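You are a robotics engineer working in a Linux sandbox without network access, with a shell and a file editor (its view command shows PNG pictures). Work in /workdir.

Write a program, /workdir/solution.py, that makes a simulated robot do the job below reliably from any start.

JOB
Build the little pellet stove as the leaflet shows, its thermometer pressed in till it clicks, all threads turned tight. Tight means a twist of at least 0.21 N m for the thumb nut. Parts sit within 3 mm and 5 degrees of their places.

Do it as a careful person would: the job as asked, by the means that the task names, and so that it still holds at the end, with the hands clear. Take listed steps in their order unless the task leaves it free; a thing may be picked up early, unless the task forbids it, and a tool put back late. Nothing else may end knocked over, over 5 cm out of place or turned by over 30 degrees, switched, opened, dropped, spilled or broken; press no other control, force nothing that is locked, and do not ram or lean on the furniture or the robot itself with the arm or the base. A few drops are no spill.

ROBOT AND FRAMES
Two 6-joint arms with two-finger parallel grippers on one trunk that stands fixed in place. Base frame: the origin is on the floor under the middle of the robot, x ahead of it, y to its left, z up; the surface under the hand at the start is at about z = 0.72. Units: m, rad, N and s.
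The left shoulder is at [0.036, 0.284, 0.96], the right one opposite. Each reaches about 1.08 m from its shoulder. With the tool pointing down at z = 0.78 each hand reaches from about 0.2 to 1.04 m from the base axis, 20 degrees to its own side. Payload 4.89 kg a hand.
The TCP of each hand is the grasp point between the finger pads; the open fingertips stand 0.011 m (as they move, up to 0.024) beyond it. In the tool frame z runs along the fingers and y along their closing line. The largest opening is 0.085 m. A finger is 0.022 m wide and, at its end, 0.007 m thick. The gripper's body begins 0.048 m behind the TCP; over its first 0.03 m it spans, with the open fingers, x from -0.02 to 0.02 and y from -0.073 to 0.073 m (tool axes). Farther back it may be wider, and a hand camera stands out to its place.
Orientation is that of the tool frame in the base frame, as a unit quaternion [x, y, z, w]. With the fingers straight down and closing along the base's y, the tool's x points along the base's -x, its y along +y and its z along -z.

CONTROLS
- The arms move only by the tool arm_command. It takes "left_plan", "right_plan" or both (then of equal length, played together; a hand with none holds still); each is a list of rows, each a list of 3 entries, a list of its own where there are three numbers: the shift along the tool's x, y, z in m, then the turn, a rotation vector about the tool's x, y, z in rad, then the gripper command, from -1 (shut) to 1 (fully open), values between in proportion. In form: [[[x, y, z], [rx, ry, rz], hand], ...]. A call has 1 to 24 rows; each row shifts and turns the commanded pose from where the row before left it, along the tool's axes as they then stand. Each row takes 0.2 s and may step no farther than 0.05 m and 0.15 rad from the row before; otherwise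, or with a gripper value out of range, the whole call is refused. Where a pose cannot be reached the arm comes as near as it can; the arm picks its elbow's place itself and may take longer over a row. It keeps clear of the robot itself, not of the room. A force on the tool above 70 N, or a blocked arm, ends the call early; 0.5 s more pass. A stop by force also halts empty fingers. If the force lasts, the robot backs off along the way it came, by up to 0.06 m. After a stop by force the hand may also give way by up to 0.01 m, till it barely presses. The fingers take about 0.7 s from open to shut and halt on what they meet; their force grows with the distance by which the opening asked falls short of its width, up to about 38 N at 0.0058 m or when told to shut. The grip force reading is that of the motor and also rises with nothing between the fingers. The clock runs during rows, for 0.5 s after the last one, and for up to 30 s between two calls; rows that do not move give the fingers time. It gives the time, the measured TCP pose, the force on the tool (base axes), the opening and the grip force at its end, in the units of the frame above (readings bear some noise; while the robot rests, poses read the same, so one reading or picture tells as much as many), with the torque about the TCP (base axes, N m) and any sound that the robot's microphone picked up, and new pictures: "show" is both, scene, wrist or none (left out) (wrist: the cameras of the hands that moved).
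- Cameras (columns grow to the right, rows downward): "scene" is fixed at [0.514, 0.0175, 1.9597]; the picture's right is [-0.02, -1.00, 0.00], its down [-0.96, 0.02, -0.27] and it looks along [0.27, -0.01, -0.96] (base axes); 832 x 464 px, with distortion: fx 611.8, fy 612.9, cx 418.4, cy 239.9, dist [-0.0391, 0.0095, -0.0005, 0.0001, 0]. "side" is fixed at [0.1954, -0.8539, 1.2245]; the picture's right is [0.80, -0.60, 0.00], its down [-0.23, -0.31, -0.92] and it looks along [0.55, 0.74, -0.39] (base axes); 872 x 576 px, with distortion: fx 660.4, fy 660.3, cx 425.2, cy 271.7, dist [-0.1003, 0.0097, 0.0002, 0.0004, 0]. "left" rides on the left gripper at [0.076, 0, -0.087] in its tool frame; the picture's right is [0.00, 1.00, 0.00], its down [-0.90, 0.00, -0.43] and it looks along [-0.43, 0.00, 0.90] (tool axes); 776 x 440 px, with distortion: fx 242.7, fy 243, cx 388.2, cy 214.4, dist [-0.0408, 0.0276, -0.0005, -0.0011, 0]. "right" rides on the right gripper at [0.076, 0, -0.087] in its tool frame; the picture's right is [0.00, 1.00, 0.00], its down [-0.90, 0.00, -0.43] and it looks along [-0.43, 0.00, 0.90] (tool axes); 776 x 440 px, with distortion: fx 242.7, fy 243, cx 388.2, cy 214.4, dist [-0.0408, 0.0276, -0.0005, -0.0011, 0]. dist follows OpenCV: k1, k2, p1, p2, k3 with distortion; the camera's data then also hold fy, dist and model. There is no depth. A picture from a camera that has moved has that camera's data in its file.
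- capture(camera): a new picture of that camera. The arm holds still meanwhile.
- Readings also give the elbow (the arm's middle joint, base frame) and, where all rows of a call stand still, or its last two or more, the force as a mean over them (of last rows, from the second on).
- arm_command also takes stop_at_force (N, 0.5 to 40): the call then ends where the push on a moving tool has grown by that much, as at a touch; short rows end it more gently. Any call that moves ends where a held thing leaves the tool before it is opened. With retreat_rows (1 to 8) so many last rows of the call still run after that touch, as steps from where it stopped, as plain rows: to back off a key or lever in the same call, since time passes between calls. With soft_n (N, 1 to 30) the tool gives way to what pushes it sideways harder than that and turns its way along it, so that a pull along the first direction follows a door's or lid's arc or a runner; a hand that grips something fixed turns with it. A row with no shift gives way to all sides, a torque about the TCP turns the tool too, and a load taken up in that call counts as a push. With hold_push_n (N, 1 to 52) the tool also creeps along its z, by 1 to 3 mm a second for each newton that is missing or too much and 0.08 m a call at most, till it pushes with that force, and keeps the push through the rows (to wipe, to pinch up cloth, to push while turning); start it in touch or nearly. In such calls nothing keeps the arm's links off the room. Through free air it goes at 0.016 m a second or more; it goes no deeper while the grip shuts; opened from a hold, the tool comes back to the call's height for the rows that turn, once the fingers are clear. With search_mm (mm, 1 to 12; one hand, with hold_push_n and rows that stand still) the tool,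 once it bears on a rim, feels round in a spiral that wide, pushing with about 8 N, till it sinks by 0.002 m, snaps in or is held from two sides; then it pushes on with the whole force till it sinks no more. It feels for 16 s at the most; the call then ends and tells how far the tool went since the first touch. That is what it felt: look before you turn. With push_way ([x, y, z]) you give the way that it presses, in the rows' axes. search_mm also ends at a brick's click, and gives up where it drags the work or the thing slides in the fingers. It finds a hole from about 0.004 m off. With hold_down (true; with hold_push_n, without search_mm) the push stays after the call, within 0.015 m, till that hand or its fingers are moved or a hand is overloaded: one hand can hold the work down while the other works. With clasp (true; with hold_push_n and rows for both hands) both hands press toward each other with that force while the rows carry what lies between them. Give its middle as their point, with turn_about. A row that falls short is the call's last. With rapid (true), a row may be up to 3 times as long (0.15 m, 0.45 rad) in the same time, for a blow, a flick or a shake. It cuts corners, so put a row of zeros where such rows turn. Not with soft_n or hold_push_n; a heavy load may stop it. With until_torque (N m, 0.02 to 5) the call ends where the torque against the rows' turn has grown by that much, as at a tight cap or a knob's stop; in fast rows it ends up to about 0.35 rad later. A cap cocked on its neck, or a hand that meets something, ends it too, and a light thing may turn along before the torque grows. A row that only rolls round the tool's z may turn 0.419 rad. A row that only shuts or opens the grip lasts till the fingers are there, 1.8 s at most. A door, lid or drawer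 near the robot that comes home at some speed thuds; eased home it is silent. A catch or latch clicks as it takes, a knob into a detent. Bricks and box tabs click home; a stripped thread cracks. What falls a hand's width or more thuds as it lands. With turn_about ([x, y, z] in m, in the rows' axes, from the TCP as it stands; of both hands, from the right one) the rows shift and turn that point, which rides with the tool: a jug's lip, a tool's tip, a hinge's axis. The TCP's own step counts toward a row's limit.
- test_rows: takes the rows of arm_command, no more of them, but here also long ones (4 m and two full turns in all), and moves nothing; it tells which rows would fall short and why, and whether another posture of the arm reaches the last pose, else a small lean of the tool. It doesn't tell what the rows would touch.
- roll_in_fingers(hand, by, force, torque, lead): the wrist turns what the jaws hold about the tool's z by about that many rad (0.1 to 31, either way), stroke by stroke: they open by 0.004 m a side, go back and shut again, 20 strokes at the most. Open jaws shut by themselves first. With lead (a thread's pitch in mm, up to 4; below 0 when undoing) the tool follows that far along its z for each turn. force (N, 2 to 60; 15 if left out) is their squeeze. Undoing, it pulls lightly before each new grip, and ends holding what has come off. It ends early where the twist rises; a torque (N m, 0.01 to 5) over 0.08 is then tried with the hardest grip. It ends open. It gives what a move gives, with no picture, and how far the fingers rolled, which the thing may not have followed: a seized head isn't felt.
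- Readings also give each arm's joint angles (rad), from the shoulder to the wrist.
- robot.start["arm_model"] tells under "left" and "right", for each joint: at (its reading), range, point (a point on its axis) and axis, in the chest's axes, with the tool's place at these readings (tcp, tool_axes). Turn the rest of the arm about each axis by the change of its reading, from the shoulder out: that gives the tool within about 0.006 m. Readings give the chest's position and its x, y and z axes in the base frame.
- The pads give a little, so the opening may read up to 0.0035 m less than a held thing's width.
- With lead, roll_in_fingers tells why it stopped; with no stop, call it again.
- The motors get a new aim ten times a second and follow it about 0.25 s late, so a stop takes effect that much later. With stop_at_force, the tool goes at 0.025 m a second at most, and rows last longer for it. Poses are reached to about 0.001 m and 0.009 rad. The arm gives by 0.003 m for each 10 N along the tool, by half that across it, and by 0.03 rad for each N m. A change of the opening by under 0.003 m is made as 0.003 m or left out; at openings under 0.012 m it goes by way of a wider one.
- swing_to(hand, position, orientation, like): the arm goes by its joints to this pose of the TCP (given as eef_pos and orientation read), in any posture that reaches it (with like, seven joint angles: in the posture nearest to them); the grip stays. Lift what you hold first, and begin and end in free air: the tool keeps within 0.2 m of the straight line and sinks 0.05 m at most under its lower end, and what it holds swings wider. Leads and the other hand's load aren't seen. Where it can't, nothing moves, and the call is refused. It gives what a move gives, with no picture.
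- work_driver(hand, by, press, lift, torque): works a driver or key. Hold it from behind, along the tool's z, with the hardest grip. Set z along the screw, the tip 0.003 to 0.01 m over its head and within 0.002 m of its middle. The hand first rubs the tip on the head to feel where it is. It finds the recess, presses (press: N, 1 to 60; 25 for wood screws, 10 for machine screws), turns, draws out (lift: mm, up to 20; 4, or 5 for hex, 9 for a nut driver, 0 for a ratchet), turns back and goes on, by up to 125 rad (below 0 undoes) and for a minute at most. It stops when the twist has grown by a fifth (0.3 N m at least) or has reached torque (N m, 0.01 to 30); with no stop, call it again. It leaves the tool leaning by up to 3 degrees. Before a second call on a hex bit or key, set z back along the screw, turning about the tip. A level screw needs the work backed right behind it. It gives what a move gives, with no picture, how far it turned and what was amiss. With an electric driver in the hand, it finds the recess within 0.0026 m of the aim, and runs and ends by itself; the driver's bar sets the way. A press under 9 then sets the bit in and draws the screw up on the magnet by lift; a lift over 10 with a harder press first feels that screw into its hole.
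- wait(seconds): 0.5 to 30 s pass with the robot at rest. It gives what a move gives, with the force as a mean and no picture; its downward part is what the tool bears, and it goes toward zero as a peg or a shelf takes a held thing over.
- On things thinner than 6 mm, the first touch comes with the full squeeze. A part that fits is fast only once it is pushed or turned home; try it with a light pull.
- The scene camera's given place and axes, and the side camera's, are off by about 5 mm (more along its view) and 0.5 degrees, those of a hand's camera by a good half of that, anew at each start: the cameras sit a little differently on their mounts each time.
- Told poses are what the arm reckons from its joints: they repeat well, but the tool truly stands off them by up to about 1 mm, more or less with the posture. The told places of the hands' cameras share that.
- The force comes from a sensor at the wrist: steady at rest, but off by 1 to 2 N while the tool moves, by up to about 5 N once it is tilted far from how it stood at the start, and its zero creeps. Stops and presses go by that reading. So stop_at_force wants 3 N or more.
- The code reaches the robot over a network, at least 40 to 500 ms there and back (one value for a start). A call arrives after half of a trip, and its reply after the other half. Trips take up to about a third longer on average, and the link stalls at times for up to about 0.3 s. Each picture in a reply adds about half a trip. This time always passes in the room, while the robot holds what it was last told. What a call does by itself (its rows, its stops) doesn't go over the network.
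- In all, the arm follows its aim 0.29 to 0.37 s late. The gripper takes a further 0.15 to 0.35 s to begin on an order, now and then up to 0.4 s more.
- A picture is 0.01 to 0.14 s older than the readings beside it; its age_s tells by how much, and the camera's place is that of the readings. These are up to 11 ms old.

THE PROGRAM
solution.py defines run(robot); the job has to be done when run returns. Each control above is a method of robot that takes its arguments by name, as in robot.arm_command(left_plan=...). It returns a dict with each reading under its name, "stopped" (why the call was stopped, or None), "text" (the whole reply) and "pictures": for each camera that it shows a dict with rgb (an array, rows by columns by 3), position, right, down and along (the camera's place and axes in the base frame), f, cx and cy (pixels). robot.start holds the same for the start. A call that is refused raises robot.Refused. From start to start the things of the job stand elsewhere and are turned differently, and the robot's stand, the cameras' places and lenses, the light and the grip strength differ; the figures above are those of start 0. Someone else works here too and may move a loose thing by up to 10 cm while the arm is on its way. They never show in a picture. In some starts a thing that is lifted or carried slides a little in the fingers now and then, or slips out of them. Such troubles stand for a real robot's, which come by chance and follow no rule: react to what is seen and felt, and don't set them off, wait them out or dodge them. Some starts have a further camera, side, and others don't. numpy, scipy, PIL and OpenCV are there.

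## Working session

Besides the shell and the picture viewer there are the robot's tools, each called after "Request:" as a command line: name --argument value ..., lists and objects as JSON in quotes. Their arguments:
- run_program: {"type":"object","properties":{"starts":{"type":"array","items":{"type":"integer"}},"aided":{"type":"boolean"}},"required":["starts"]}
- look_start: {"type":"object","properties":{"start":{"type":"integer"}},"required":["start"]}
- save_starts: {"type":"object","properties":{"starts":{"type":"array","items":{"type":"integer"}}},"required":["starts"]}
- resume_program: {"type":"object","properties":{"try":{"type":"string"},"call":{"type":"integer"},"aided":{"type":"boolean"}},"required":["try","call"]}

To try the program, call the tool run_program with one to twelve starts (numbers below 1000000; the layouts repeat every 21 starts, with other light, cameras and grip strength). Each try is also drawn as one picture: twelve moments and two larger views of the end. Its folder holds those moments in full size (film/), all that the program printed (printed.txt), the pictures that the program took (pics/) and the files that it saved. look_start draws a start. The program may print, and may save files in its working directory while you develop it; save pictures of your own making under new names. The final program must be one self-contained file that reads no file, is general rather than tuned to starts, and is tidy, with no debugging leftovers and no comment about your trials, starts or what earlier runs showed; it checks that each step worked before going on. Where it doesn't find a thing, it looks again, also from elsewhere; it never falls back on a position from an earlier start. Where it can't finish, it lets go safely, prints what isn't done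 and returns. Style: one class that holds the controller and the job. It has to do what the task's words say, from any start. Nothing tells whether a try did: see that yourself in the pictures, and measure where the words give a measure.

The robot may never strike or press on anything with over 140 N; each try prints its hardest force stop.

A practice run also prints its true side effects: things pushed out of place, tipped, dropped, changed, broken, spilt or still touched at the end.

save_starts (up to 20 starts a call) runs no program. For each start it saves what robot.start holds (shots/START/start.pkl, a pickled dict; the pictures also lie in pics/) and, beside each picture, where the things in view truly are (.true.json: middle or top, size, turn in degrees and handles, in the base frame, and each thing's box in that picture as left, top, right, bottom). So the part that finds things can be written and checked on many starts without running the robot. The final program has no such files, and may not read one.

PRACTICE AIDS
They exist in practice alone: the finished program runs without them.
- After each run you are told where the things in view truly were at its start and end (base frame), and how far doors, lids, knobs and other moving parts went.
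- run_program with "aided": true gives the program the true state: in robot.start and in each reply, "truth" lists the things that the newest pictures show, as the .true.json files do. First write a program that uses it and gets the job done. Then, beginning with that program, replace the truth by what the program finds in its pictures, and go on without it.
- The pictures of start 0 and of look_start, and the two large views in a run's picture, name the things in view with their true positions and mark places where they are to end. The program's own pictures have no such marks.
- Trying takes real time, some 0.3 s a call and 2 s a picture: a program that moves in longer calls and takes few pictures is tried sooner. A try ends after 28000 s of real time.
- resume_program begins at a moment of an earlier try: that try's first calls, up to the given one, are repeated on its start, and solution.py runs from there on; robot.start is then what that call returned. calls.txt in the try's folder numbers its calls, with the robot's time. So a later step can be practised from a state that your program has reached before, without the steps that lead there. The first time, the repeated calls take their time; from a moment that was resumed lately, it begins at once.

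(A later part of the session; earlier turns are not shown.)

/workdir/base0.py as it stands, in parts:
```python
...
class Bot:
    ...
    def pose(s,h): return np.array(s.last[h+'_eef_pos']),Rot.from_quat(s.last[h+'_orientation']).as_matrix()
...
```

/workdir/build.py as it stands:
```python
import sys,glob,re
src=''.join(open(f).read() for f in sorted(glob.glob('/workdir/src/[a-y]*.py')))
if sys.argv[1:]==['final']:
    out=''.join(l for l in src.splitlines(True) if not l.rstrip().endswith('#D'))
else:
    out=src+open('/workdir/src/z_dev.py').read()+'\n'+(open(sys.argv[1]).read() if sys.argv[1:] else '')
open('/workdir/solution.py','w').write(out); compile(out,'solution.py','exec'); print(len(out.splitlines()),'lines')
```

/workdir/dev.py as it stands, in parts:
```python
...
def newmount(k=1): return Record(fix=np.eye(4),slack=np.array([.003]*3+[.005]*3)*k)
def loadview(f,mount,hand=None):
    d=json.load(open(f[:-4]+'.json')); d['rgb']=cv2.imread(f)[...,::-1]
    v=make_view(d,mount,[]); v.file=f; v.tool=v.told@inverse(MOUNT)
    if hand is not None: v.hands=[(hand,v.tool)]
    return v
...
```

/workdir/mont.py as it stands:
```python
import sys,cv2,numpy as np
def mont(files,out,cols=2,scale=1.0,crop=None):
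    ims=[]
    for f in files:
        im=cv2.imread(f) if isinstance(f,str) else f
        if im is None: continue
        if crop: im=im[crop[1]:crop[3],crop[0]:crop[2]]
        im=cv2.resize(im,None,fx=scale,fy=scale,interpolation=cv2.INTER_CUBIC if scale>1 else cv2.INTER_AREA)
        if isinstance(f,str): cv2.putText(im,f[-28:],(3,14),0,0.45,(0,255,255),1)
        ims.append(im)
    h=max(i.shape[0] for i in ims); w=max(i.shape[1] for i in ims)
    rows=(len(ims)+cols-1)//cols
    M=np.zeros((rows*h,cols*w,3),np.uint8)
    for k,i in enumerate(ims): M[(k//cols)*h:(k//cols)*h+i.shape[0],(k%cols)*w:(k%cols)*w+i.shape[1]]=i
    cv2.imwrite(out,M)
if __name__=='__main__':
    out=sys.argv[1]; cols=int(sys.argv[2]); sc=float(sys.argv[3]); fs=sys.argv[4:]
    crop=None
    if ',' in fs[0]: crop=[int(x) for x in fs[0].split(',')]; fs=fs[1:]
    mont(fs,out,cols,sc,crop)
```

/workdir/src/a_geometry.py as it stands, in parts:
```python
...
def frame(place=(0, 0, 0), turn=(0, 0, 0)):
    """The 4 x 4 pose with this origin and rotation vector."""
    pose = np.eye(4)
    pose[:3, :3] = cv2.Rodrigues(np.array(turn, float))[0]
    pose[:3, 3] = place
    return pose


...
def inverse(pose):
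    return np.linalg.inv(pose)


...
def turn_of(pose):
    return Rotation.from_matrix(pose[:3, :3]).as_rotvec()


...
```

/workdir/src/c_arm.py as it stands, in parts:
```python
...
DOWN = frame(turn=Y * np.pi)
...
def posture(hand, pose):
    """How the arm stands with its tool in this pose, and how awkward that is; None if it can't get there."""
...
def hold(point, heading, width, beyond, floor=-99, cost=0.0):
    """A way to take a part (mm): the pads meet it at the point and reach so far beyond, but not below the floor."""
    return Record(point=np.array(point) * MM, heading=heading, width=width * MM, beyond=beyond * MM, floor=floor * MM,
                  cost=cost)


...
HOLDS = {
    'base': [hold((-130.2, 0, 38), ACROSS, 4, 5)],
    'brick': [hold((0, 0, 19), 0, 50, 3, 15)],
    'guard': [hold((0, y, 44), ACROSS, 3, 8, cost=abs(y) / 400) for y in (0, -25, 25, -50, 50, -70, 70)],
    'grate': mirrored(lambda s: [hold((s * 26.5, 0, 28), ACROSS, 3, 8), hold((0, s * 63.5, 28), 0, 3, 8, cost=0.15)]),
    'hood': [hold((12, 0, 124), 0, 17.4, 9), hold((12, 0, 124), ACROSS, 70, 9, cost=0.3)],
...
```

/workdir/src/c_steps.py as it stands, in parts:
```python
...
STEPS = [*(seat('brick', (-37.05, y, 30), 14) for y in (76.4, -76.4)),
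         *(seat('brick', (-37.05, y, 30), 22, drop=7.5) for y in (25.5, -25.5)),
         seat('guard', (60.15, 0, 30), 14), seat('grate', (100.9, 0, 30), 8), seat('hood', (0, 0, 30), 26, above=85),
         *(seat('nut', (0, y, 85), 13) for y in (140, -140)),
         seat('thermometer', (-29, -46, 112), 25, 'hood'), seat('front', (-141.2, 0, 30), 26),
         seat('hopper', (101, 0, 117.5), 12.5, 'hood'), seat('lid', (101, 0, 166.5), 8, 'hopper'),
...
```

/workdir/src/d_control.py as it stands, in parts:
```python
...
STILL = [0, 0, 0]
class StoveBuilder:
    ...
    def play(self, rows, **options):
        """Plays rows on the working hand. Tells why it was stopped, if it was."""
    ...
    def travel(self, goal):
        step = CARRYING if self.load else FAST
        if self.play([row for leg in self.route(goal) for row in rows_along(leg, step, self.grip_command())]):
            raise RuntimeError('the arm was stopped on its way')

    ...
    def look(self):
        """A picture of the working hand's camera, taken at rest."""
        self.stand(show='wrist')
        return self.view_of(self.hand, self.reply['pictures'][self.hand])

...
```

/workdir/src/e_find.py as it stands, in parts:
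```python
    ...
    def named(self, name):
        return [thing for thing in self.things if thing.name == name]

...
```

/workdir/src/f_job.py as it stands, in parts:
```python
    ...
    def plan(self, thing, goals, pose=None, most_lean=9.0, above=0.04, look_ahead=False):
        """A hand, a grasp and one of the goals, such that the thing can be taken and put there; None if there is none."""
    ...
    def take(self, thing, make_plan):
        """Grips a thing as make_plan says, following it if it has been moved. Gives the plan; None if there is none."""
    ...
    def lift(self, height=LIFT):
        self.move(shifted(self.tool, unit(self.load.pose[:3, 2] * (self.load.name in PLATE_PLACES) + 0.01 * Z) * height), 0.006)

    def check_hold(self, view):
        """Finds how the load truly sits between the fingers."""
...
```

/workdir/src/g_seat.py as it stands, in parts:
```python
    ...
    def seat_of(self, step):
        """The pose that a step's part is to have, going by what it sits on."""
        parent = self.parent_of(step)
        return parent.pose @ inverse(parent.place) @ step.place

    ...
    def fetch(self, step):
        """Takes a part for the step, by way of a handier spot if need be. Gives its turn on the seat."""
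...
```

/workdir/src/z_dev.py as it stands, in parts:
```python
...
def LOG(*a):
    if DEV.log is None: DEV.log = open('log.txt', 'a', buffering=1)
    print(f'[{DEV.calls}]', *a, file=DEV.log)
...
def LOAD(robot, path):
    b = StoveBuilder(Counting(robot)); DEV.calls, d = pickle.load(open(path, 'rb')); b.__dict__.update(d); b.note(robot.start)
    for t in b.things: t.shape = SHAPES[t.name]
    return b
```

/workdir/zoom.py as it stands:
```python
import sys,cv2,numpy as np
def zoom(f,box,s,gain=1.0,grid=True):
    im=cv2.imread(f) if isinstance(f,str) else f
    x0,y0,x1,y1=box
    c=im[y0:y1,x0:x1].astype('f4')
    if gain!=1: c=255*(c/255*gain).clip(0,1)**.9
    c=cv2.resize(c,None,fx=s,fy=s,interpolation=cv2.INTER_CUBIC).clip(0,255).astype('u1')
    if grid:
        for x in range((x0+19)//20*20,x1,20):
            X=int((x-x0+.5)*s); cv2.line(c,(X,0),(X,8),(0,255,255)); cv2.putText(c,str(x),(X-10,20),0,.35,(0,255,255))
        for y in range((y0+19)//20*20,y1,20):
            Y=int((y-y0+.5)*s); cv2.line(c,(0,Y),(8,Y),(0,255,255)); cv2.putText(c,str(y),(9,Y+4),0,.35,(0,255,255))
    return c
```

Request:
run_program --starts '[0,17]' --aided true

```text
start 0: the program crashed; ended at 402 s after 159 calls; force stops 0; side effects: ov base was pushed out of place; picture: runs/013_start0/film.png
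truly, at the start (base frame, m): fire brick middle [0.817, -0.173, 0.731], turned -90.0 degrees; fire brick middle [0.819, -0.257, 0.731], turned -96.0 degrees; fire brick middle [0.817, -0.333, 0.731], turned -90.0 degrees; fire brick middle [0.775, -0.4, 0.731], turned -91.0 degrees; flame guard middle [0.965, -0.328, 0.752], turned -98.0 degrees; stove front middle [1.017, -0.336, 0.775], turned -98.0 degrees; fire grate middle [0.871, -0.491, 0.738], turned 14.0 degrees; stove hood middle [1.024, 0.36, 0.786], turned -91.0 degrees; chimney pipe middle [0.774, 0.281, 0.77], turned -75.0 degrees; rain cowl middle [0.687, 0.485, 0.742], turned -160.0 degrees; pellet hopper middle [0.639, 0.254, 0.748], turned -155.0 degrees; hopper lid middle [0.595, 0.08, 0.734], turned -39.0 degrees; thumb nut middle [0.691, -0.022, 0.727], turned 91.0 degrees; thumb nut middle [0.817, 0.477, 0.727], turned -96.0 degrees; stove thermometer middle [0.603, 0.377, 0.738], turned 145.0 degrees; thermometer block middle [0.757, 0.2, 0.736], turned -90.0 degrees
truly, at the end (base frame, m): fire brick middle [0.692, 0.04, 0.761], turned -90.0 degrees; fire brick middle [0.818, -0.257, 0.731], turned -94.0 degrees; fire brick middle [0.692, -0.063, 0.761], turned -90.0 degrees; fire brick middle [0.691, 0.091, 0.761], turned -90.0 degrees; flame guard middle [0.965, -0.328, 0.752], turned -98.0 degrees; stove front middle [1.017, -0.336, 0.775], turned -98.0 degrees; fire grate middle [0.871, -0.491, 0.738], turned 14.0 degrees; stove hood middle [1.024, 0.36, 0.786], turned -91.0 degrees; chimney pipe middle [0.774, 0.281, 0.77], turned -75.0 degrees; rain cowl middle [0.687, 0.485, 0.742], turned -160.0 degrees; pellet hopper middle [0.639, 0.254, 0.748], turned -155.0 degrees; hopper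 lid middle [0.555, 0.214, 0.734], turned -39.0 degrees; thumb nut middle [0.552, -0.177, 0.727], turned 91.0 degrees; thumb nut middle [0.817, 0.477, 0.727], turned -96.0 degrees; stove thermometer middle [0.603, 0.377, 0.738], turned 145.0 degrees; slotted block middle [0.998, -0.333, 0.732], turned -98.0 degrees
Traceback (most recent call last):
  File "solution.py", line 1413, in run
    b.install(st); SAVE(b, f'step {k} {st.name}')
    ~~~~~~~~~^^^^
  File "solution.py", line 1365, in install
    self.insert(step, turn)
    ~~~~~~~~~~~^^^^^^^^^^^^
  File "solution.py", line 1332, in insert
    self.travel(over(step.above))
    ~~~~~~~~~~~^^^^^^^^^^^^^^^^^^
  File "solution.py", line 844, in travel
    if self.play([row for leg in self.route(goal) for row in rows_along(leg, step, self.grip_command())]):
       ~~~~~~~~~^^^^^^^^^^^^^^^^^^^^^^^^^^^^^^^^^^^^^^^^^^^^^^^^^^^^^^^^^^^^^^^^^^^^^^^^^^^^^^^^^^^^^^^^^
  File "solution.py", line 768, in play
    raise RuntimeError(f'the {lost.name} slipped out of the fingers')
RuntimeError: the brick slipped out of the fingers

start 17: the program crashed; ended at 114 s after 32 calls; force stops 0; side effects: none; picture: runs/013_start17/film.png
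truly, at the start (base frame, m): fire brick middle [0.696, -0.161, 0.731], turned -94.0 degrees; fire brick middle [0.452, -0.28, 0.731], turned 26.0 degrees; fire brick middle [0.681, -0.275, 0.731], turned -94.0 degrees; fire brick middle [0.677, -0.372, 0.731], turned -90.0 degrees; flame guard middle [0.834, -0.203, 0.752], turned -96.0 degrees; stove front middle [0.886, -0.208, 0.775], turned -96.0 degrees; fire grate middle [0.635, -0.46, 0.738], turned 161.0 degrees; stove hood middle [0.935, 0.448, 0.786], turned 73.0 degrees; chimney pipe middle [0.433, 0.326, 0.77], turned -80.0 degrees; rain cowl middle [0.633, 0.619, 0.742], turned -41.0 degrees; pellet hopper middle [0.405, 0.225, 0.748], turned -67.0 degrees; hopper lid middle [0.542, 0.394, 0.734], turned -158.0 degrees; thumb nut middle [0.557, 0.211, 0.727], turned 2.0 degrees; thumb nut middle [0.726, 0.574, 0.727], turned -80.0 degrees; stove thermometer middle [0.529, 0.511, 0.738], turned 134.0 degrees; slotted block middle [0.867, -0.206, 0.732], turned -96.0 degrees
truly, at the end (base frame, m): fire brick middle [0.696, -0.161, 0.731], turned -94.0 degrees; fire brick middle [0.581, -0.092, 0.758], turned -95.0 degrees; fire brick middle [0.681, -0.275, 0.731], turned -94.0 degrees; fire brick middle [0.677, -0.372, 0.731], turned -90.0 degrees; flame guard middle [0.834, -0.203, 0.752], turned -96.0 degrees; stove front middle [0.886, -0.208, 0.775], turned -96.0 degrees; fire grate middle [0.635, -0.46, 0.738], turned 161.0 degrees; stove hood middle [0.935, 0.448, 0.786], turned 73.0 degrees; chimney pipe middle [0.433, 0.326, 0.77], turned -80.0 degrees; rain cowl middle [0.633, 0.619, 0.742], turned -41.0 degrees; pellet hopper middle [0.405, 0.225, 0.748], turned -67.0 degrees; hopper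 lid middle [0.542, 0.394, 0.734], turned -158.0 degrees; thumb nut middle [0.557, 0.211, 0.727], turned 2.0 degrees; thumb nut middle [0.726, 0.574, 0.727], turned -80.0 degrees; stove thermometer middle [0.529, 0.511, 0.738], turned 134.0 degrees; stove base middle [0.733, 0.08, 0.769], turned -90.0 degrees
Traceback (most recent call last):
  File "solution.py", line 1413, in run
    b.install(st); SAVE(b, f'step {k} {st.name}')
    ~~~~~~~~~^^^^
  File "solution.py", line 1365, in install
    self.insert(step, turn)
    ~~~~~~~~~~~^^^^^^^^^^^^
  File "solution.py", line 1332, in insert
    self.travel(over(step.above))
    ~~~~~~~~~~~^^^^^^^^^^^^^^^^^^
  File "solution.py", line 844, in travel
    if self.play([row for leg in self.route(goal) for row in rows_along(leg, step, self.grip_command())]):
       ~~~~~~~~~^^^^^^^^^^^^^^^^^^^^^^^^^^^^^^^^^^^^^^^^^^^^^^^^^^^^^^^^^^^^^^^^^^^^^^^^^^^^^^^^^^^^^^^^^
  File "solution.py", line 768, in play
    raise RuntimeError(f'the {lost.name} slipped out of the fingers')
RuntimeError: the brick slipped out of the fingers
```

```bash
cd /workdir && cat > lg.sh <<'E'
#!/bin/bash
# lg.sh RUN [from-call]
awk -v f=${2:-0} '{n=substr($1,2)+0; if (n>=f) print}' runs/$1/log.txt | sed -e "s/the force on the tool changed by as much as was asked.*/force/" -e 's/ | 0.00 0.00 / | /' -e 's/ tilt 0//' | cut -c1-${W:-190}
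E
chmod +x lg.sh; ./lg.sh 013_start0 | grep -v "find\b.*of \[0...\] " | awk 'NR<4 || NR>19' ; echo; ./lg.sh 013_start17 10
```

```text
[3]   find base 0.63 of [0.63 0.63 0.63 0.29 0.29] (901.3 28.9 720.1 | -0.01) 
[3] table (0.5 1.8 -0.1 | -0.05) 0.73
[7] table (0.1 2.1 -0.5 | 0.07) 0.73
[9] work place 0.35 (721.2 2.7 720.5 | -0.33) ['brick', 'nut', 'lid']
[9] take brick right lean 0 open 0.08
[14]   last look 0.92 (-1.0 0.3 0.1 | 0.05) tool (0.2 0.5 -0.1 | 0.11 -0.23 -0.25)
[15]   width 0.05
[15] park brick (612.6 -266.3 720.0 | 59.77)
[18]   hold 0.87 (2.0 0.6 -0.7 | -0.03 -0.18 0.07) F [ 0.1  0.  -3.3]
[20]    * arm_command {'stop_at_force': 4} stopped in row 8 (right hand): force
[23]   find brick 0.70 of [0.7] (613.3 -266.5 720.2 | 60.05) err [-0.7 -1.5  0.2] yaw -30.0
[23] take nut right lean 0 open 0.058
[28]   last look 0.43 (0.0 0.3 0.1 | 0.00) tool (0.1 -0.7 0.1 | 0.24 -0.08 -0.18)
[29]   width 0.0272
[29] park nut (553.0 -176.0 720.0 | -0.25)
[32]   hold 0.7 (-0.9 1.0 0.6 | -0.01 -1.53 -0.00) F [-0.3 -0.2  0.4]
[34]    * arm_command {'stop_at_force': 4} stopped in row 8 (right hand): force
[37] take lid left lean 0 open 0.049
[43]   last look 0.59 (0.5 0.1 -0.1 | 0.00) tool (-0.3 0.6 0.8 | -0.00 0.00 -0.19)
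[44]   width 0.0188
[44] park lid (554.7 214.0 720.0 | -0.25)
[47]   hold 0.68 (-0.5 0.3 0.5 | -0.01 -0.78 0.00) F [-0.3  0.  -0.2]
[49]    * arm_command {'stop_at_force': 4} stopped in row 9 (left hand): force
[52] take base left lean 0 open 0.034
[57]   last look 0.44 (0.5 -0.3 0.1 | -0.03) tool (0.1 0.2 0.2 | 0.24 -0.24 -0.17)
[58]   width 0.004
[60]   dragged [18.1  3.5 -0.2] None
[64]   find base 0.60 of [0.6] (727.2 13.8 720.9 | 0.11) 
[64] == checkpoint near t 184.1 real 193
[72] calibrated left 4 0.69 (-1.8 -0.8 0.6 | -0.31 0.48 -0.34) (728.4 13.4 720.9 | 0.60)
[81] calibrated right 4 0.68 (-2.2 2.8 1.8 | 0.24 0.25 -0.17) (729.9 14.0 720.9 | 0.21)
[81] == checkpoint calibrated t 232.6 real 236
[81] take brick right lean 0 open 0.08
[86]   last look 0.72 (0.0 -0.1 0.2 | 0.03) tool (0.0 -0.1 -0.4 | -0.23 -0.23 0.06)
[87]   width 0.05
[91]   hold 0.93 (0.3 -0.5 -0.4 | 0.02 0.12 0.04) F [ 0.5  0.  -4.3]
[91]   parent base 0.65 (-0.1 0.2 -0.0 | 0.03)
[92]     miss (-0.1 0.3 0.2 | 0.33 -0.35 0.07)
[93]     miss (0.0 0.3 -0.1 | -0.25 0.23 -0.05)
[94]     miss (0.0 -1.1 -0.5 | -0.25 0.23 0.07)
[96]   hold 0.96 (-0.0 0.0 0.1 | -0.00 0.02 0.02) F [ 0.8  1.5 -3.2]
[96]   parent base 0.66 (0.0 0.5 0.1 | -0.01)
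[97]     miss (0.3 0.8 -0.8 | -0.25 0.21 -0.06)
[98]     miss (0.1 -0.3 0.2 | 0.33 -0.36 0.05)
[99]     miss (0.1 -0.3 -0.1 | -0.25 0.21 -0.06)
[101]    * arm_command {'stop_at_force': 4} stopped in row 18 (right hand): force
[101]   lowered -0.6 F [-0.1 -0.2 -3. ] M [-0.03, -0.03, -0.01] [ 0.057 -0.221 -0.632]
[102]   hold 0.94 (0.0 -0.0 -0.5 | 0.01 -0.07 -0.14) F [-0.6 -0.6 -1.7]
[102]   before release [ 0.081 -0.247 -0.201] 0.4
[105]   parent base 0.68 (0.2 -0.3 -0.3 | 0.02)
[105]   seat brick 0.99 0.93 [-0.062  0.212  0.378] 0.6 err [ 1.7 -0.2  1.1] yaw -90.0
[105] == checkpoint step 0 brick t 286.3 real 289
[105] take brick right lean 0 open 0.08
[107]   find brick 0.80 of [0.8] (818.8 -333.2 720.3 | 0.04) err [ 1.8 -0.2  0.3] yaw -90.0
[110]   last look 0.67 (-0.0 0.1 -0.0 | -0.03) tool (-0.4 0.4 0.5 | 0.00 -0.23 0.27)
[111]   width 0.05
[114]   hold 0.9 (-0.2 -0.3 -0.2 | 0.01 0.33 -0.24) F [-0.4 -0.1 -3.6]
[114]   parent base 0.57 (0.1 -0.3 0.2 | -0.02)
[115]     miss (0.4 -0.8 -0.6 | -0.12 0.13 0.35)
[116]     miss (-0.5 0.3 0.3 | -0.13 0.01 -0.33)
[117]     miss (0.6 0.1 0.0 | 0.33 0.13 0.24)
[119]   hold 0.9 (0.1 -0.0 -0.2 | -0.00 -0.15 -0.04) F [ 0.1 -0.2 -4. ]
[119]   parent base 0.61 (-0.1 -0.4 0.1 | 0.02)
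[120]     miss (-0.2 -0.4 0.2 | -0.12 -0.30 0.26)
[121]     miss (0.5 -0.2 0.5 | 0.34 0.28 0.26)
[122]     miss (-0.2 -0.2 -0.6 | -0.24 -0.30 -0.43)
[124]    * arm_command {'stop_at_force': 4} stopped in row 16 (right hand): force
[124]   lowered -0.4 F [-1.3 -0.5 -2.7] M [0.08, -0.2, 0.02] [ 0.771 -0.017 -0.364]
[125]   hold 0.95 (-0.0 -0.3 -0.4 | 0.01 0.16 0.06) F [-0.6  0.1 -3.8]
[125]   before release [ 0.636 -0.215 -0.005] 0.1
[128]   parent base 0.63 (0.1 -0.1 0.3 | -0.03)
[128]   seat brick 0.99 0.89 [ 0.432 -0.18   0.495] 0.6 err [ 1.8 -0.2  1.8] yaw -90.0
[128] == checkpoint step 1 brick t 334.9 real 339
[128] take brick right lean 0 open 0.08
[133]   last look 0.61 (0.1 0.4 0.0 | -0.05) tool (-0.0 -0.0 -0.6 | -0.21 0.14 0.32)
[134]   width 0.05
[137]   hold 0.85 (-1.4 -0.7 -0.4 | 0.04 -0.18 -0.12) F [-0.4 -0.3 -4.1]
[137]   parent base 0.72 (0.2 0.4 0.1 | 0.04)
[138]     miss (-0.1 -0.6 -0.6 | 0.42 0.18 0.21)
[139]     miss (0.2 0.6 0.3 | -0.27 0.18 -0.37)
[140]     miss (-0.7 -0.7 0.1 | -0.16 -0.28 0.21)
[142]   hold 0.92 (0.3 0.3 -0.2 | -0.02 0.14 0.04) F [ 0.5 -0.6 -3.9]
[142]   parent base 0.61 (-0.3 0.3 -0.1 | 0.00)
[143]     miss (-0.7 -0.4 0.5 | -0.25 0.04 -0.41)
[144]     miss (0.4 -0.3 0.3 | 0.43 0.04 0.17)
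[145]     miss (-0.3 0.5 0.1 | -0.25 0.04 0.17)
[147]   lowered 0.8 F [-0.1 -0.1 -3.3] M [0.02, -0.01, 0.02] [0.488 0.132 8.251]
[148]   hold 0.96 (-0.1 0.0 0.4 | -0.01 0.26 -0.03) F [-0.3  0.1 -3.6]
[148]   before release [0.576 0.046 7.537] 0.6
[151]   parent base 0.66 (-0.1 0.1 -0.2 | -0.03)
[151]   seat brick 0.99 0.91 [ 0.697 -0.072 -1.357] 0.7 err [ 1.4 -0.5 -0.3] yaw -90.0
[151] == checkpoint step 2 brick t 382.5 real 387
[151] take brick right lean 0 open 0.08
[156]   last look 0.73 (-0.2 0.1 -0.0 | -0.03) tool (-0.2 -0.0 -0.8 | -0.25 -0.33 -0.12)
[157]   width 0.05
[159]    * arm_command {} stopped in row 7 (right hand): the held thing left the tool; the commanded pose is now the measured one ["right joints allow a turn about the tool's z of: [2.793, -

[15] calibrated left 4 0.71 (1.3 0.1 3.0 | 0.05 0.28 -0.32) (736.0 80.1 718.0 | 0.26)
[24] calibrated right 4 0.74 (-2.4 -0.9 -1.5 | -0.12 0.10 -0.33) (735.9 81.0 718.0 | 0.41)
[24] == checkpoint calibrated t 92.0 real 105
[24] take brick right lean 0 open 0.08
[26]   find brick 0.64 of [0.64] (453.7 -278.6 719.9 | -63.93) err [ 1.7  1.4 -0.1] yaw 26.0
[29]   last look 0.35 (0.3 0.1 -0.1 | 0.43) tool (-0.4 0.4 0.4 | -0.10 0.06 -0.17)
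[30]   width 0.0502
[32]    * arm_command {} stopped in row 14 (right hand): the held thing left the tool; the commanded pose is now the measured one ["right joints allow a turn about the tool's z of: [2.094, -
```

```bash
cd /workdir && cat > tmp/t5.py <<'E'
exec(open('dev.py').read())
fs=sorted(glob.glob('runs/013_start0/pics/*_right.json'))
print(open(fs[3]).read()[:600])
for f in fs[8:30]:
    v=loadview(f[:-5]+'.png',newmount()); T=v.tool
    print(f[-14:],(T[:3,3]*1e3).round(2),turn_of(T).round(4),turn_of(T@inverse(DOWN)).round(4),Rotation.from_matrix(T[:3,:3]).as_euler('xyz').round(4))
E
python3 tmp/t5.py; ls runs/013_start17/film runs/013_start17/pics | tr '\n' ' '; tail -3 runs/013_start17/calls.txt
```

```text
{"position": [0.7416, -0.1719, 0.8438], "right": [0.0003, 1.0, -0.0014], "down": [0.9014, 0.0003, 0.4329], "along": [0.4329, -0.0014, -0.9014], "f": 242.7, "cx": 388.2, "cy": 214.4, "fy": 243.0, "dist": [-0.0408, 0.0276, -0.0005, -0.0011, 0], "model": "radial", "age_s": 0.039}
045_right.json [ 553.56 -176.5   778.04] [-0.4072  3.1129 -0.005 ] [-0.0032 -0.0022  0.2601] [-3.1382  0.0018 -2.8815]
051_right.json [ 555.13 -177.23  818.65] [ 0.4065 -3.0887 -0.0001] [0.0001 0.0263 0.2617] [ 3.1381 -0.026  -2.8798]
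100_right.json [700.76  42.95 860.49] [ 2.8824 -1.2457  0.0037] [-0.0029  0.002   2.3257] [ 3.1411 -0.0028 -0.8159]
102_right.json [742.78  33.98 958.96] [-1.541   2.7345  0.0032] [ 0.0021 -0.0029  1.0264] [ 3.1412  0.0034 -2.1152]
104_right.json [769.68   5.2  861.35] [-0.2768 -3.1208 -0.002 ] [ 0.0013  0.0086 -0.1769] [ 3.1411 -0.0086  2.9647]
107_right.json [731.88 -16.42 929.58] [2.1132 2.3226 0.0033] [ 0.0023 -0.0017 -1.4764] [ 3.139  -0.0003  1.6652]
109_right.json [ 770.85 -399.44  827.4 ] [-0.0449 -3.1387 -0.006 ] [ 0.0038  0.0026 -0.0286] [ 3.1378 -0.0027  3.113 ]
113_right.json [ 777.7  -400.73  757.79] [0.0453 3.1374 0.0067] [ 0.0043 -0.0038 -0.0288] [3.1373 0.0038 3.1127]
119_right.json [693.15  89.95 826.8 ] [-0.0059  3.1364 -0.0044] [-0.0028 -0.0052  0.0038] [-3.1388  0.0052 -3.1378]
124_right.json [693.27  90.29 810.62] [ 0.0059 -3.1378 -0.0091] [0.0058 0.0038 0.0038] [ 3.1358 -0.0037 -3.1378]
131_right.json [693.32  90.44 787.88] [-0.0058  3.1367  0.0082] [ 0.0053 -0.0049  0.0037] [ 3.1363  0.0049 -3.1379]
134_right.json [693.07  90.44 857.32] [-0.0049  3.1361  0.009 ] [ 0.0057 -0.0055  0.0031] [ 3.1359  0.0055 -3.1385]
137_right.json [ 819.01 -333.59  828.47] [-0.0072 -3.1372  0.0007] [-0.0005  0.0044 -0.0046] [-3.1411 -0.0044  3.137 ]
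140_right.json [ 819.86 -333.49  756.83] [ 0.0074  3.1386 -0.0006] [-0.0004 -0.003  -0.0047] [-3.1412  0.003   3.1369]
145_right.json [694.4  -63.59 825.61] [ 0.006  -3.1404  0.0032] [-0.002   0.0012  0.0038] [-3.1396 -0.0012 -3.1378]
150_right.json [693.73 -62.97 809.06] [ 0.008   3.1343 -0.0034] [-0.0022 -0.0073 -0.0051] [-3.1394  0.0073  3.1365]
157_right.json [694.9  -63.2  787.12] [-0.0027  3.1335 -0.0006] [-0.0004 -0.0081  0.0017] [-3.1412  0.0081 -3.1399]
160_right.json [693.8  -63.31 857.12] [-0.0025  3.1335 -0.0006] [-0.0004 -0.0081  0.0016] [-3.1412  0.0081 -3.14  ]
162_right.json [ 614.96 -266.74  826.91] [ 1.5708 -2.7191 -0.0039] [0.0026 0.0014 1.0477] [ 3.1388  0.0001 -2.0939]
166_right.json [ 616.59 -265.46  758.16] [ 1.5697 -2.7186 -0.0047] [0.0031 0.0025 1.0473] [ 3.1378 -0.0006 -2.0943]
170_right.json [693.77  37.78 836.66] [-0.0078  3.1408 -0.0037] [-0.0023 -0.0008  0.005 ] [-3.1393  0.0008 -3.1366]
176_right.json [692.78  38.91 818.39] [ 0.0077 -3.1413 -0.0097] [0.0062 0.0002 0.0049] [ 3.1354 -0.0002 -3.1367]
runs/013_start17/film: 00_0s.png 01_6s.png 02_17s.png 03_23s.png 04_49s.png 05_55s.png 06_72s.png 07_77s.png 08_91s.png 09_98s.png 10_110s.png 11_114s.png  runs/013_start17/pics: 000_left.json 000_left.png 000_right.json 000_right.png 000_scene.json 000_scene.png 000_side.json 000_side.png 004_scene.json 004_scene.png 007_right.json 007_right.png 010_scene.json 010_scene.png 013_left.json 013_left.png 015_left.json 015_left.png 018_left.json 018_left.png 021_left.json 021_left.png 026_right.json 026_right.png 028_right.json 028_right.png 031_right.json 031_right.png 034_right.json 034_right.png 037_right.json 037_right.png 041_right.json 041_right.png 30 108.2 s arm_command
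31 110.5 s arm_command
32 113.9 s arm_command
```

```bash
cd /workdir && python3 - <<'E'
import cv2
a=cv2.imread('runs/013_start17/film.png'); print(a.shape)
cv2.imwrite('tmp/a.png',a[610:])
E
```

```text
(1000, 1280, 3)
```

View /workdir/tmp/a.png

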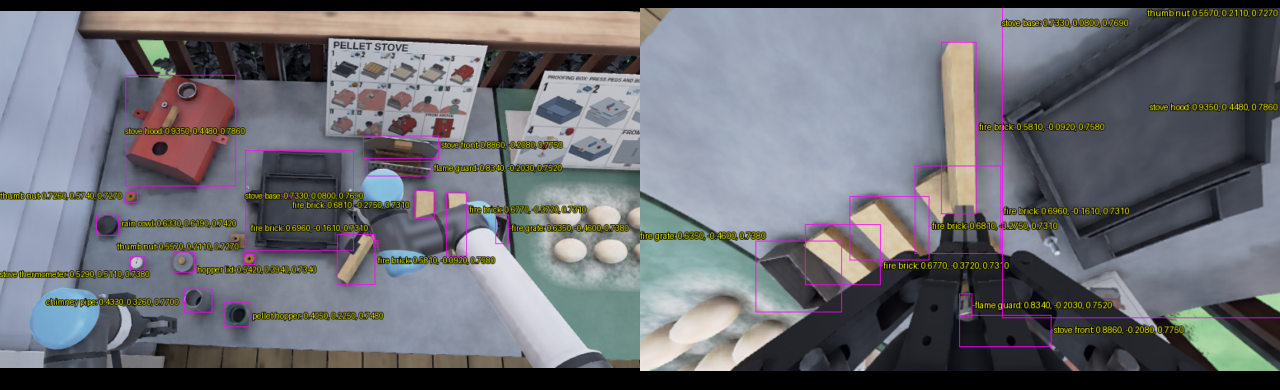

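```bash
cd /workdir && cat > tmp/z2.py <<'E'
def run(robot):
    b = LOAD(robot, '/workdir/runs/013_start17/state_24.pkl')
    HOLDS['brick'] = [hold((0, 0, 11), 0, 50, 8, 3)]
    st = STEPS[0]
    b.fetch(st)
    g = b.tool
    for k in range(4):
        for goal in (b.seat_of(st) @ frame(Z * .05) @ g @ inverse(g) @ inverse(b.in_hand), g):
            if not posture('right', goal): goal = goal @ frame(turn=Z * np.pi)
            b.travel(goal); b.check_hold(b.look()); LOG(b.width, b.reply['right_grasp_force'])
    for d, t, n in (([.0002, 0, 0], STILL, 10), ([-.0002, 0, 0], STILL, 10), (STILL, [0, .002, 0], 10), (STILL, [0, -.002, 0], 10)):
        for k in range(n):
            b.play([[d, t, -1]]); LOG(b.reply['right_eef_pos'], b.reply['right_orientation'], b.reply['right_joint angles'])
E
python3 build.py tmp/z2.py
```

```text
1418 lines
```

Request:
resume_program --try "runs/013_start17" --call 24 --aided true

```text
start 17: the program crashed; ended at 92 s after 0 calls; force stops 0; side effects: none; picture: runs/014_start17/film.png
truly, at the start (base frame, m): fire brick middle [0.696, -0.161, 0.731], turned -94.0 degrees; fire brick middle [0.452, -0.28, 0.731], turned 26.0 degrees; fire brick middle [0.681, -0.275, 0.731], turned -94.0 degrees; fire brick middle [0.677, -0.372, 0.731], turned -90.0 degrees; flame guard middle [0.834, -0.203, 0.752], turned -96.0 degrees; stove front middle [0.886, -0.208, 0.775], turned -96.0 degrees; fire grate middle [0.635, -0.46, 0.738], turned 161.0 degrees; stove hood middle [0.935, 0.448, 0.786], turned 73.0 degrees; chimney pipe middle [0.433, 0.326, 0.77], turned -80.0 degrees; rain cowl middle [0.633, 0.619, 0.742], turned -41.0 degrees; pellet hopper middle [0.405, 0.225, 0.748], turned -67.0 degrees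; hopper lid middle [0.542, 0.394, 0.734], turned -158.0 degrees; thumb nut middle [0.557, 0.211, 0.727], turned 2.0 degrees; thumb nut middle [0.726, 0.574, 0.727], turned -80.0 degrees; stove thermometer middle [0.529, 0.511, 0.738], turned 134.0 degrees; slotted block middle [0.867, -0.206, 0.732], turned -96.0 degrees
truly, at the end (base frame, m): fire brick middle [0.696, -0.161, 0.731], turned -94.0 degrees; fire brick middle [0.452, -0.28, 0.731], turned 26.0 degrees; fire brick middle [0.681, -0.275, 0.731], turned -94.0 degrees; fire brick middle [0.677, -0.372, 0.731], turned -90.0 degrees; flame guard middle [0.834, -0.203, 0.752], turned -96.0 degrees; stove front middle [0.886, -0.208, 0.775], turned -96.0 degrees; fire grate middle [0.635, -0.46, 0.738], turned 161.0 degrees; stove hood middle [0.935, 0.448, 0.786], turned 73.0 degrees; chimney pipe middle [0.433, 0.326, 0.77], turned -80.0 degrees; rain cowl middle [0.633, 0.619, 0.742], turned -41.0 degrees; pellet hopper middle [0.405, 0.225, 0.748], turned -67.0 degrees; hopper lid middle [0.542, 0.394, 0.734], turned -158.0 degrees; thumb nut middle [0.557, 0.211, 0.727], turned 2.0 degrees; thumb nut middle [0.726, 0.574, 0.727], turned -80.0 degrees; stove thermometer middle [0.529, 0.511, 0.738], turned 134.0 degrees; stove base middle [0.733, 0.08, 0.769], turned -90.0 degrees
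Traceback (most recent call last):
  File "solution.py", line 1410, in run
    b.fetch(st)
    ~~~~~~~^^^^
  File "solution.py", line 1288, in fetch
    self.park(thing, lambda pose: self.plan(thing, self.alike(step.name, shifted(self.seat_of(step), Z * step.drop)), pose, 0.0, step.above))
    ~~~~~~~~~^^^^^^^^^^^^^^^^^^^^^^^^^^^^^^^^^^^^^^^^^^^^^^^^^^^^^^^^^^^^^^^^^^^^^^^^^^^^^^^^^^^^^^^^^^^^^^^^^^^^^^^^^^^^^^^^^^^^^^^^^^^^^^^^
  File "solution.py", line 1168, in park
    raise RuntimeError(f'the {thing.name} is out of reach')
RuntimeError: the brick is out of reach
```

```bash
cd /workdir && python3 - <<'E'
s=open('tmp/z2.py').read()
s=s.replace("    b.fetch(st)\n","    t = min(b.named('brick'), key=lambda t: t.pose[0, 3]); b.take(t, lambda: b.plan(t, [b.seat_of(st), b.seat_of(st) @ frame(turn=Z * np.pi)], look_ahead=True)); b.lift()\n")
open('tmp/z2.py','w').write(s)
E
python3 build.py tmp/z2.py
```

```text
1418 lines
```

Request:
resume_program --try "runs/013_start17" --call 24

```text
start 17: the program crashed; ended at 128 s after 14 calls; force stops 0; side effects: none; picture: runs/015_start17/film.png
truly, at the start (base frame, m): fire brick middle [0.696, -0.161, 0.731], turned -94.0 degrees; fire brick middle [0.452, -0.28, 0.731], turned 26.0 degrees; fire brick middle [0.681, -0.275, 0.731], turned -94.0 degrees; fire brick middle [0.677, -0.372, 0.731], turned -90.0 degrees; flame guard middle [0.834, -0.203, 0.752], turned -96.0 degrees; stove front middle [0.886, -0.208, 0.775], turned -96.0 degrees; fire grate middle [0.635, -0.46, 0.738], turned 161.0 degrees; stove hood middle [0.935, 0.448, 0.786], turned 73.0 degrees; chimney pipe middle [0.433, 0.326, 0.77], turned -80.0 degrees; rain cowl middle [0.633, 0.619, 0.742], turned -41.0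 degrees; pellet hopper middle [0.405, 0.225, 0.748], turned -67.0 degrees; hopper lid middle [0.542, 0.394, 0.734], turned -158.0 degrees; thumb nut middle [0.557, 0.211, 0.727], turned 2.0 degrees; thumb nut middle [0.726, 0.574, 0.727], turned -80.0 degrees; stove thermometer middle [0.529, 0.511, 0.738], turned 134.0 degrees; slotted block middle [0.867, -0.206, 0.732], turned -96.0 degrees
truly, at the end (base frame, m): fire brick middle [0.696, -0.161, 0.731], turned -94.0 degrees; fire brick middle [0.451, -0.281, 0.731], turned 25.0 degrees; fire brick middle [0.681, -0.275, 0.731], turned -94.0 degrees; fire brick middle [0.677, -0.372, 0.731], turned -90.0 degrees; flame guard middle [0.834, -0.203, 0.752], turned -96.0 degrees; stove front middle [0.886, -0.208, 0.775], turned -96.0 degrees; fire grate middle [0.635, -0.46, 0.738], turned 161.0 degrees; stove hood middle [0.935, 0.448, 0.786], turned 73.0 degrees; chimney pipe middle [0.433, 0.326, 0.77], turned -80.0 degrees; rain cowl middle [0.633, 0.619, 0.742], turned -41.0 degrees; pellet hopper middle [0.405, 0.225, 0.748], turned -67.0 degrees; hopper lid middle [0.542, 0.394, 0.734], turned -158.0 degrees; thumb nut middle [0.557, 0.211, 0.727], turned 2.0 degrees; thumb nut middle [0.726, 0.574, 0.727], turned -80.0 degrees; stove thermometer middle [0.529, 0.511, 0.738], turned 134.0 degrees; slotted block middle [0.867, -0.206, 0.732], turned -96.0 degrees
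Traceback (most recent call last):
  File "solution.py", line 1415, in run
    b.travel(goal); b.check_hold(b.look()); LOG(b.width, b.reply['right_grasp_force'])
    ~~~~~~~~^^^^^^
  File "solution.py", line 844, in travel
    if self.play([row for leg in self.route(goal) for row in rows_along(leg, step, self.grip_command())]):
       ~~~~~~~~~^^^^^^^^^^^^^^^^^^^^^^^^^^^^^^^^^^^^^^^^^^^^^^^^^^^^^^^^^^^^^^^^^^^^^^^^^^^^^^^^^^^^^^^^^
  File "solution.py", line 768, in play
    raise RuntimeError(f'the {lost.name} slipped out of the fingers')
RuntimeError: the brick slipped out of the fingers
```

```bash
cd /workdir && ./lg.sh 015_start17
```

```text
[24] take brick right lean 0 open 0.08
[26]   find brick 0.58 of [0.58] (453.5 -278.6 719.8 | -63.88) 
[29]   last look 0.38 (0.3 0.9 0.0 | -0.13) tool (-0.2 0.4 0.5 | 0.06 0.10 0.22)
[30]   width 0.0502
[34]   hold 0.92 (-1.4 1.1 2.4 | 0.03 -0.22 -0.20) F [ 0.2 -0.4 -3.3]
[34] 0.0502 36.8
[37]   hold 0.89 (1.4 0.8 0.5 | -0.00 0.09 -0.05) F [ 0.4  0.1 -3. ]
[37] 0.0502 36.7
[38]    * arm_command {} stopped in row 7 (right hand): the held thing left the tool; the commanded pose is now the measured one ["right joints allow a turn about the tool's z of: [1.92, -4.
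```

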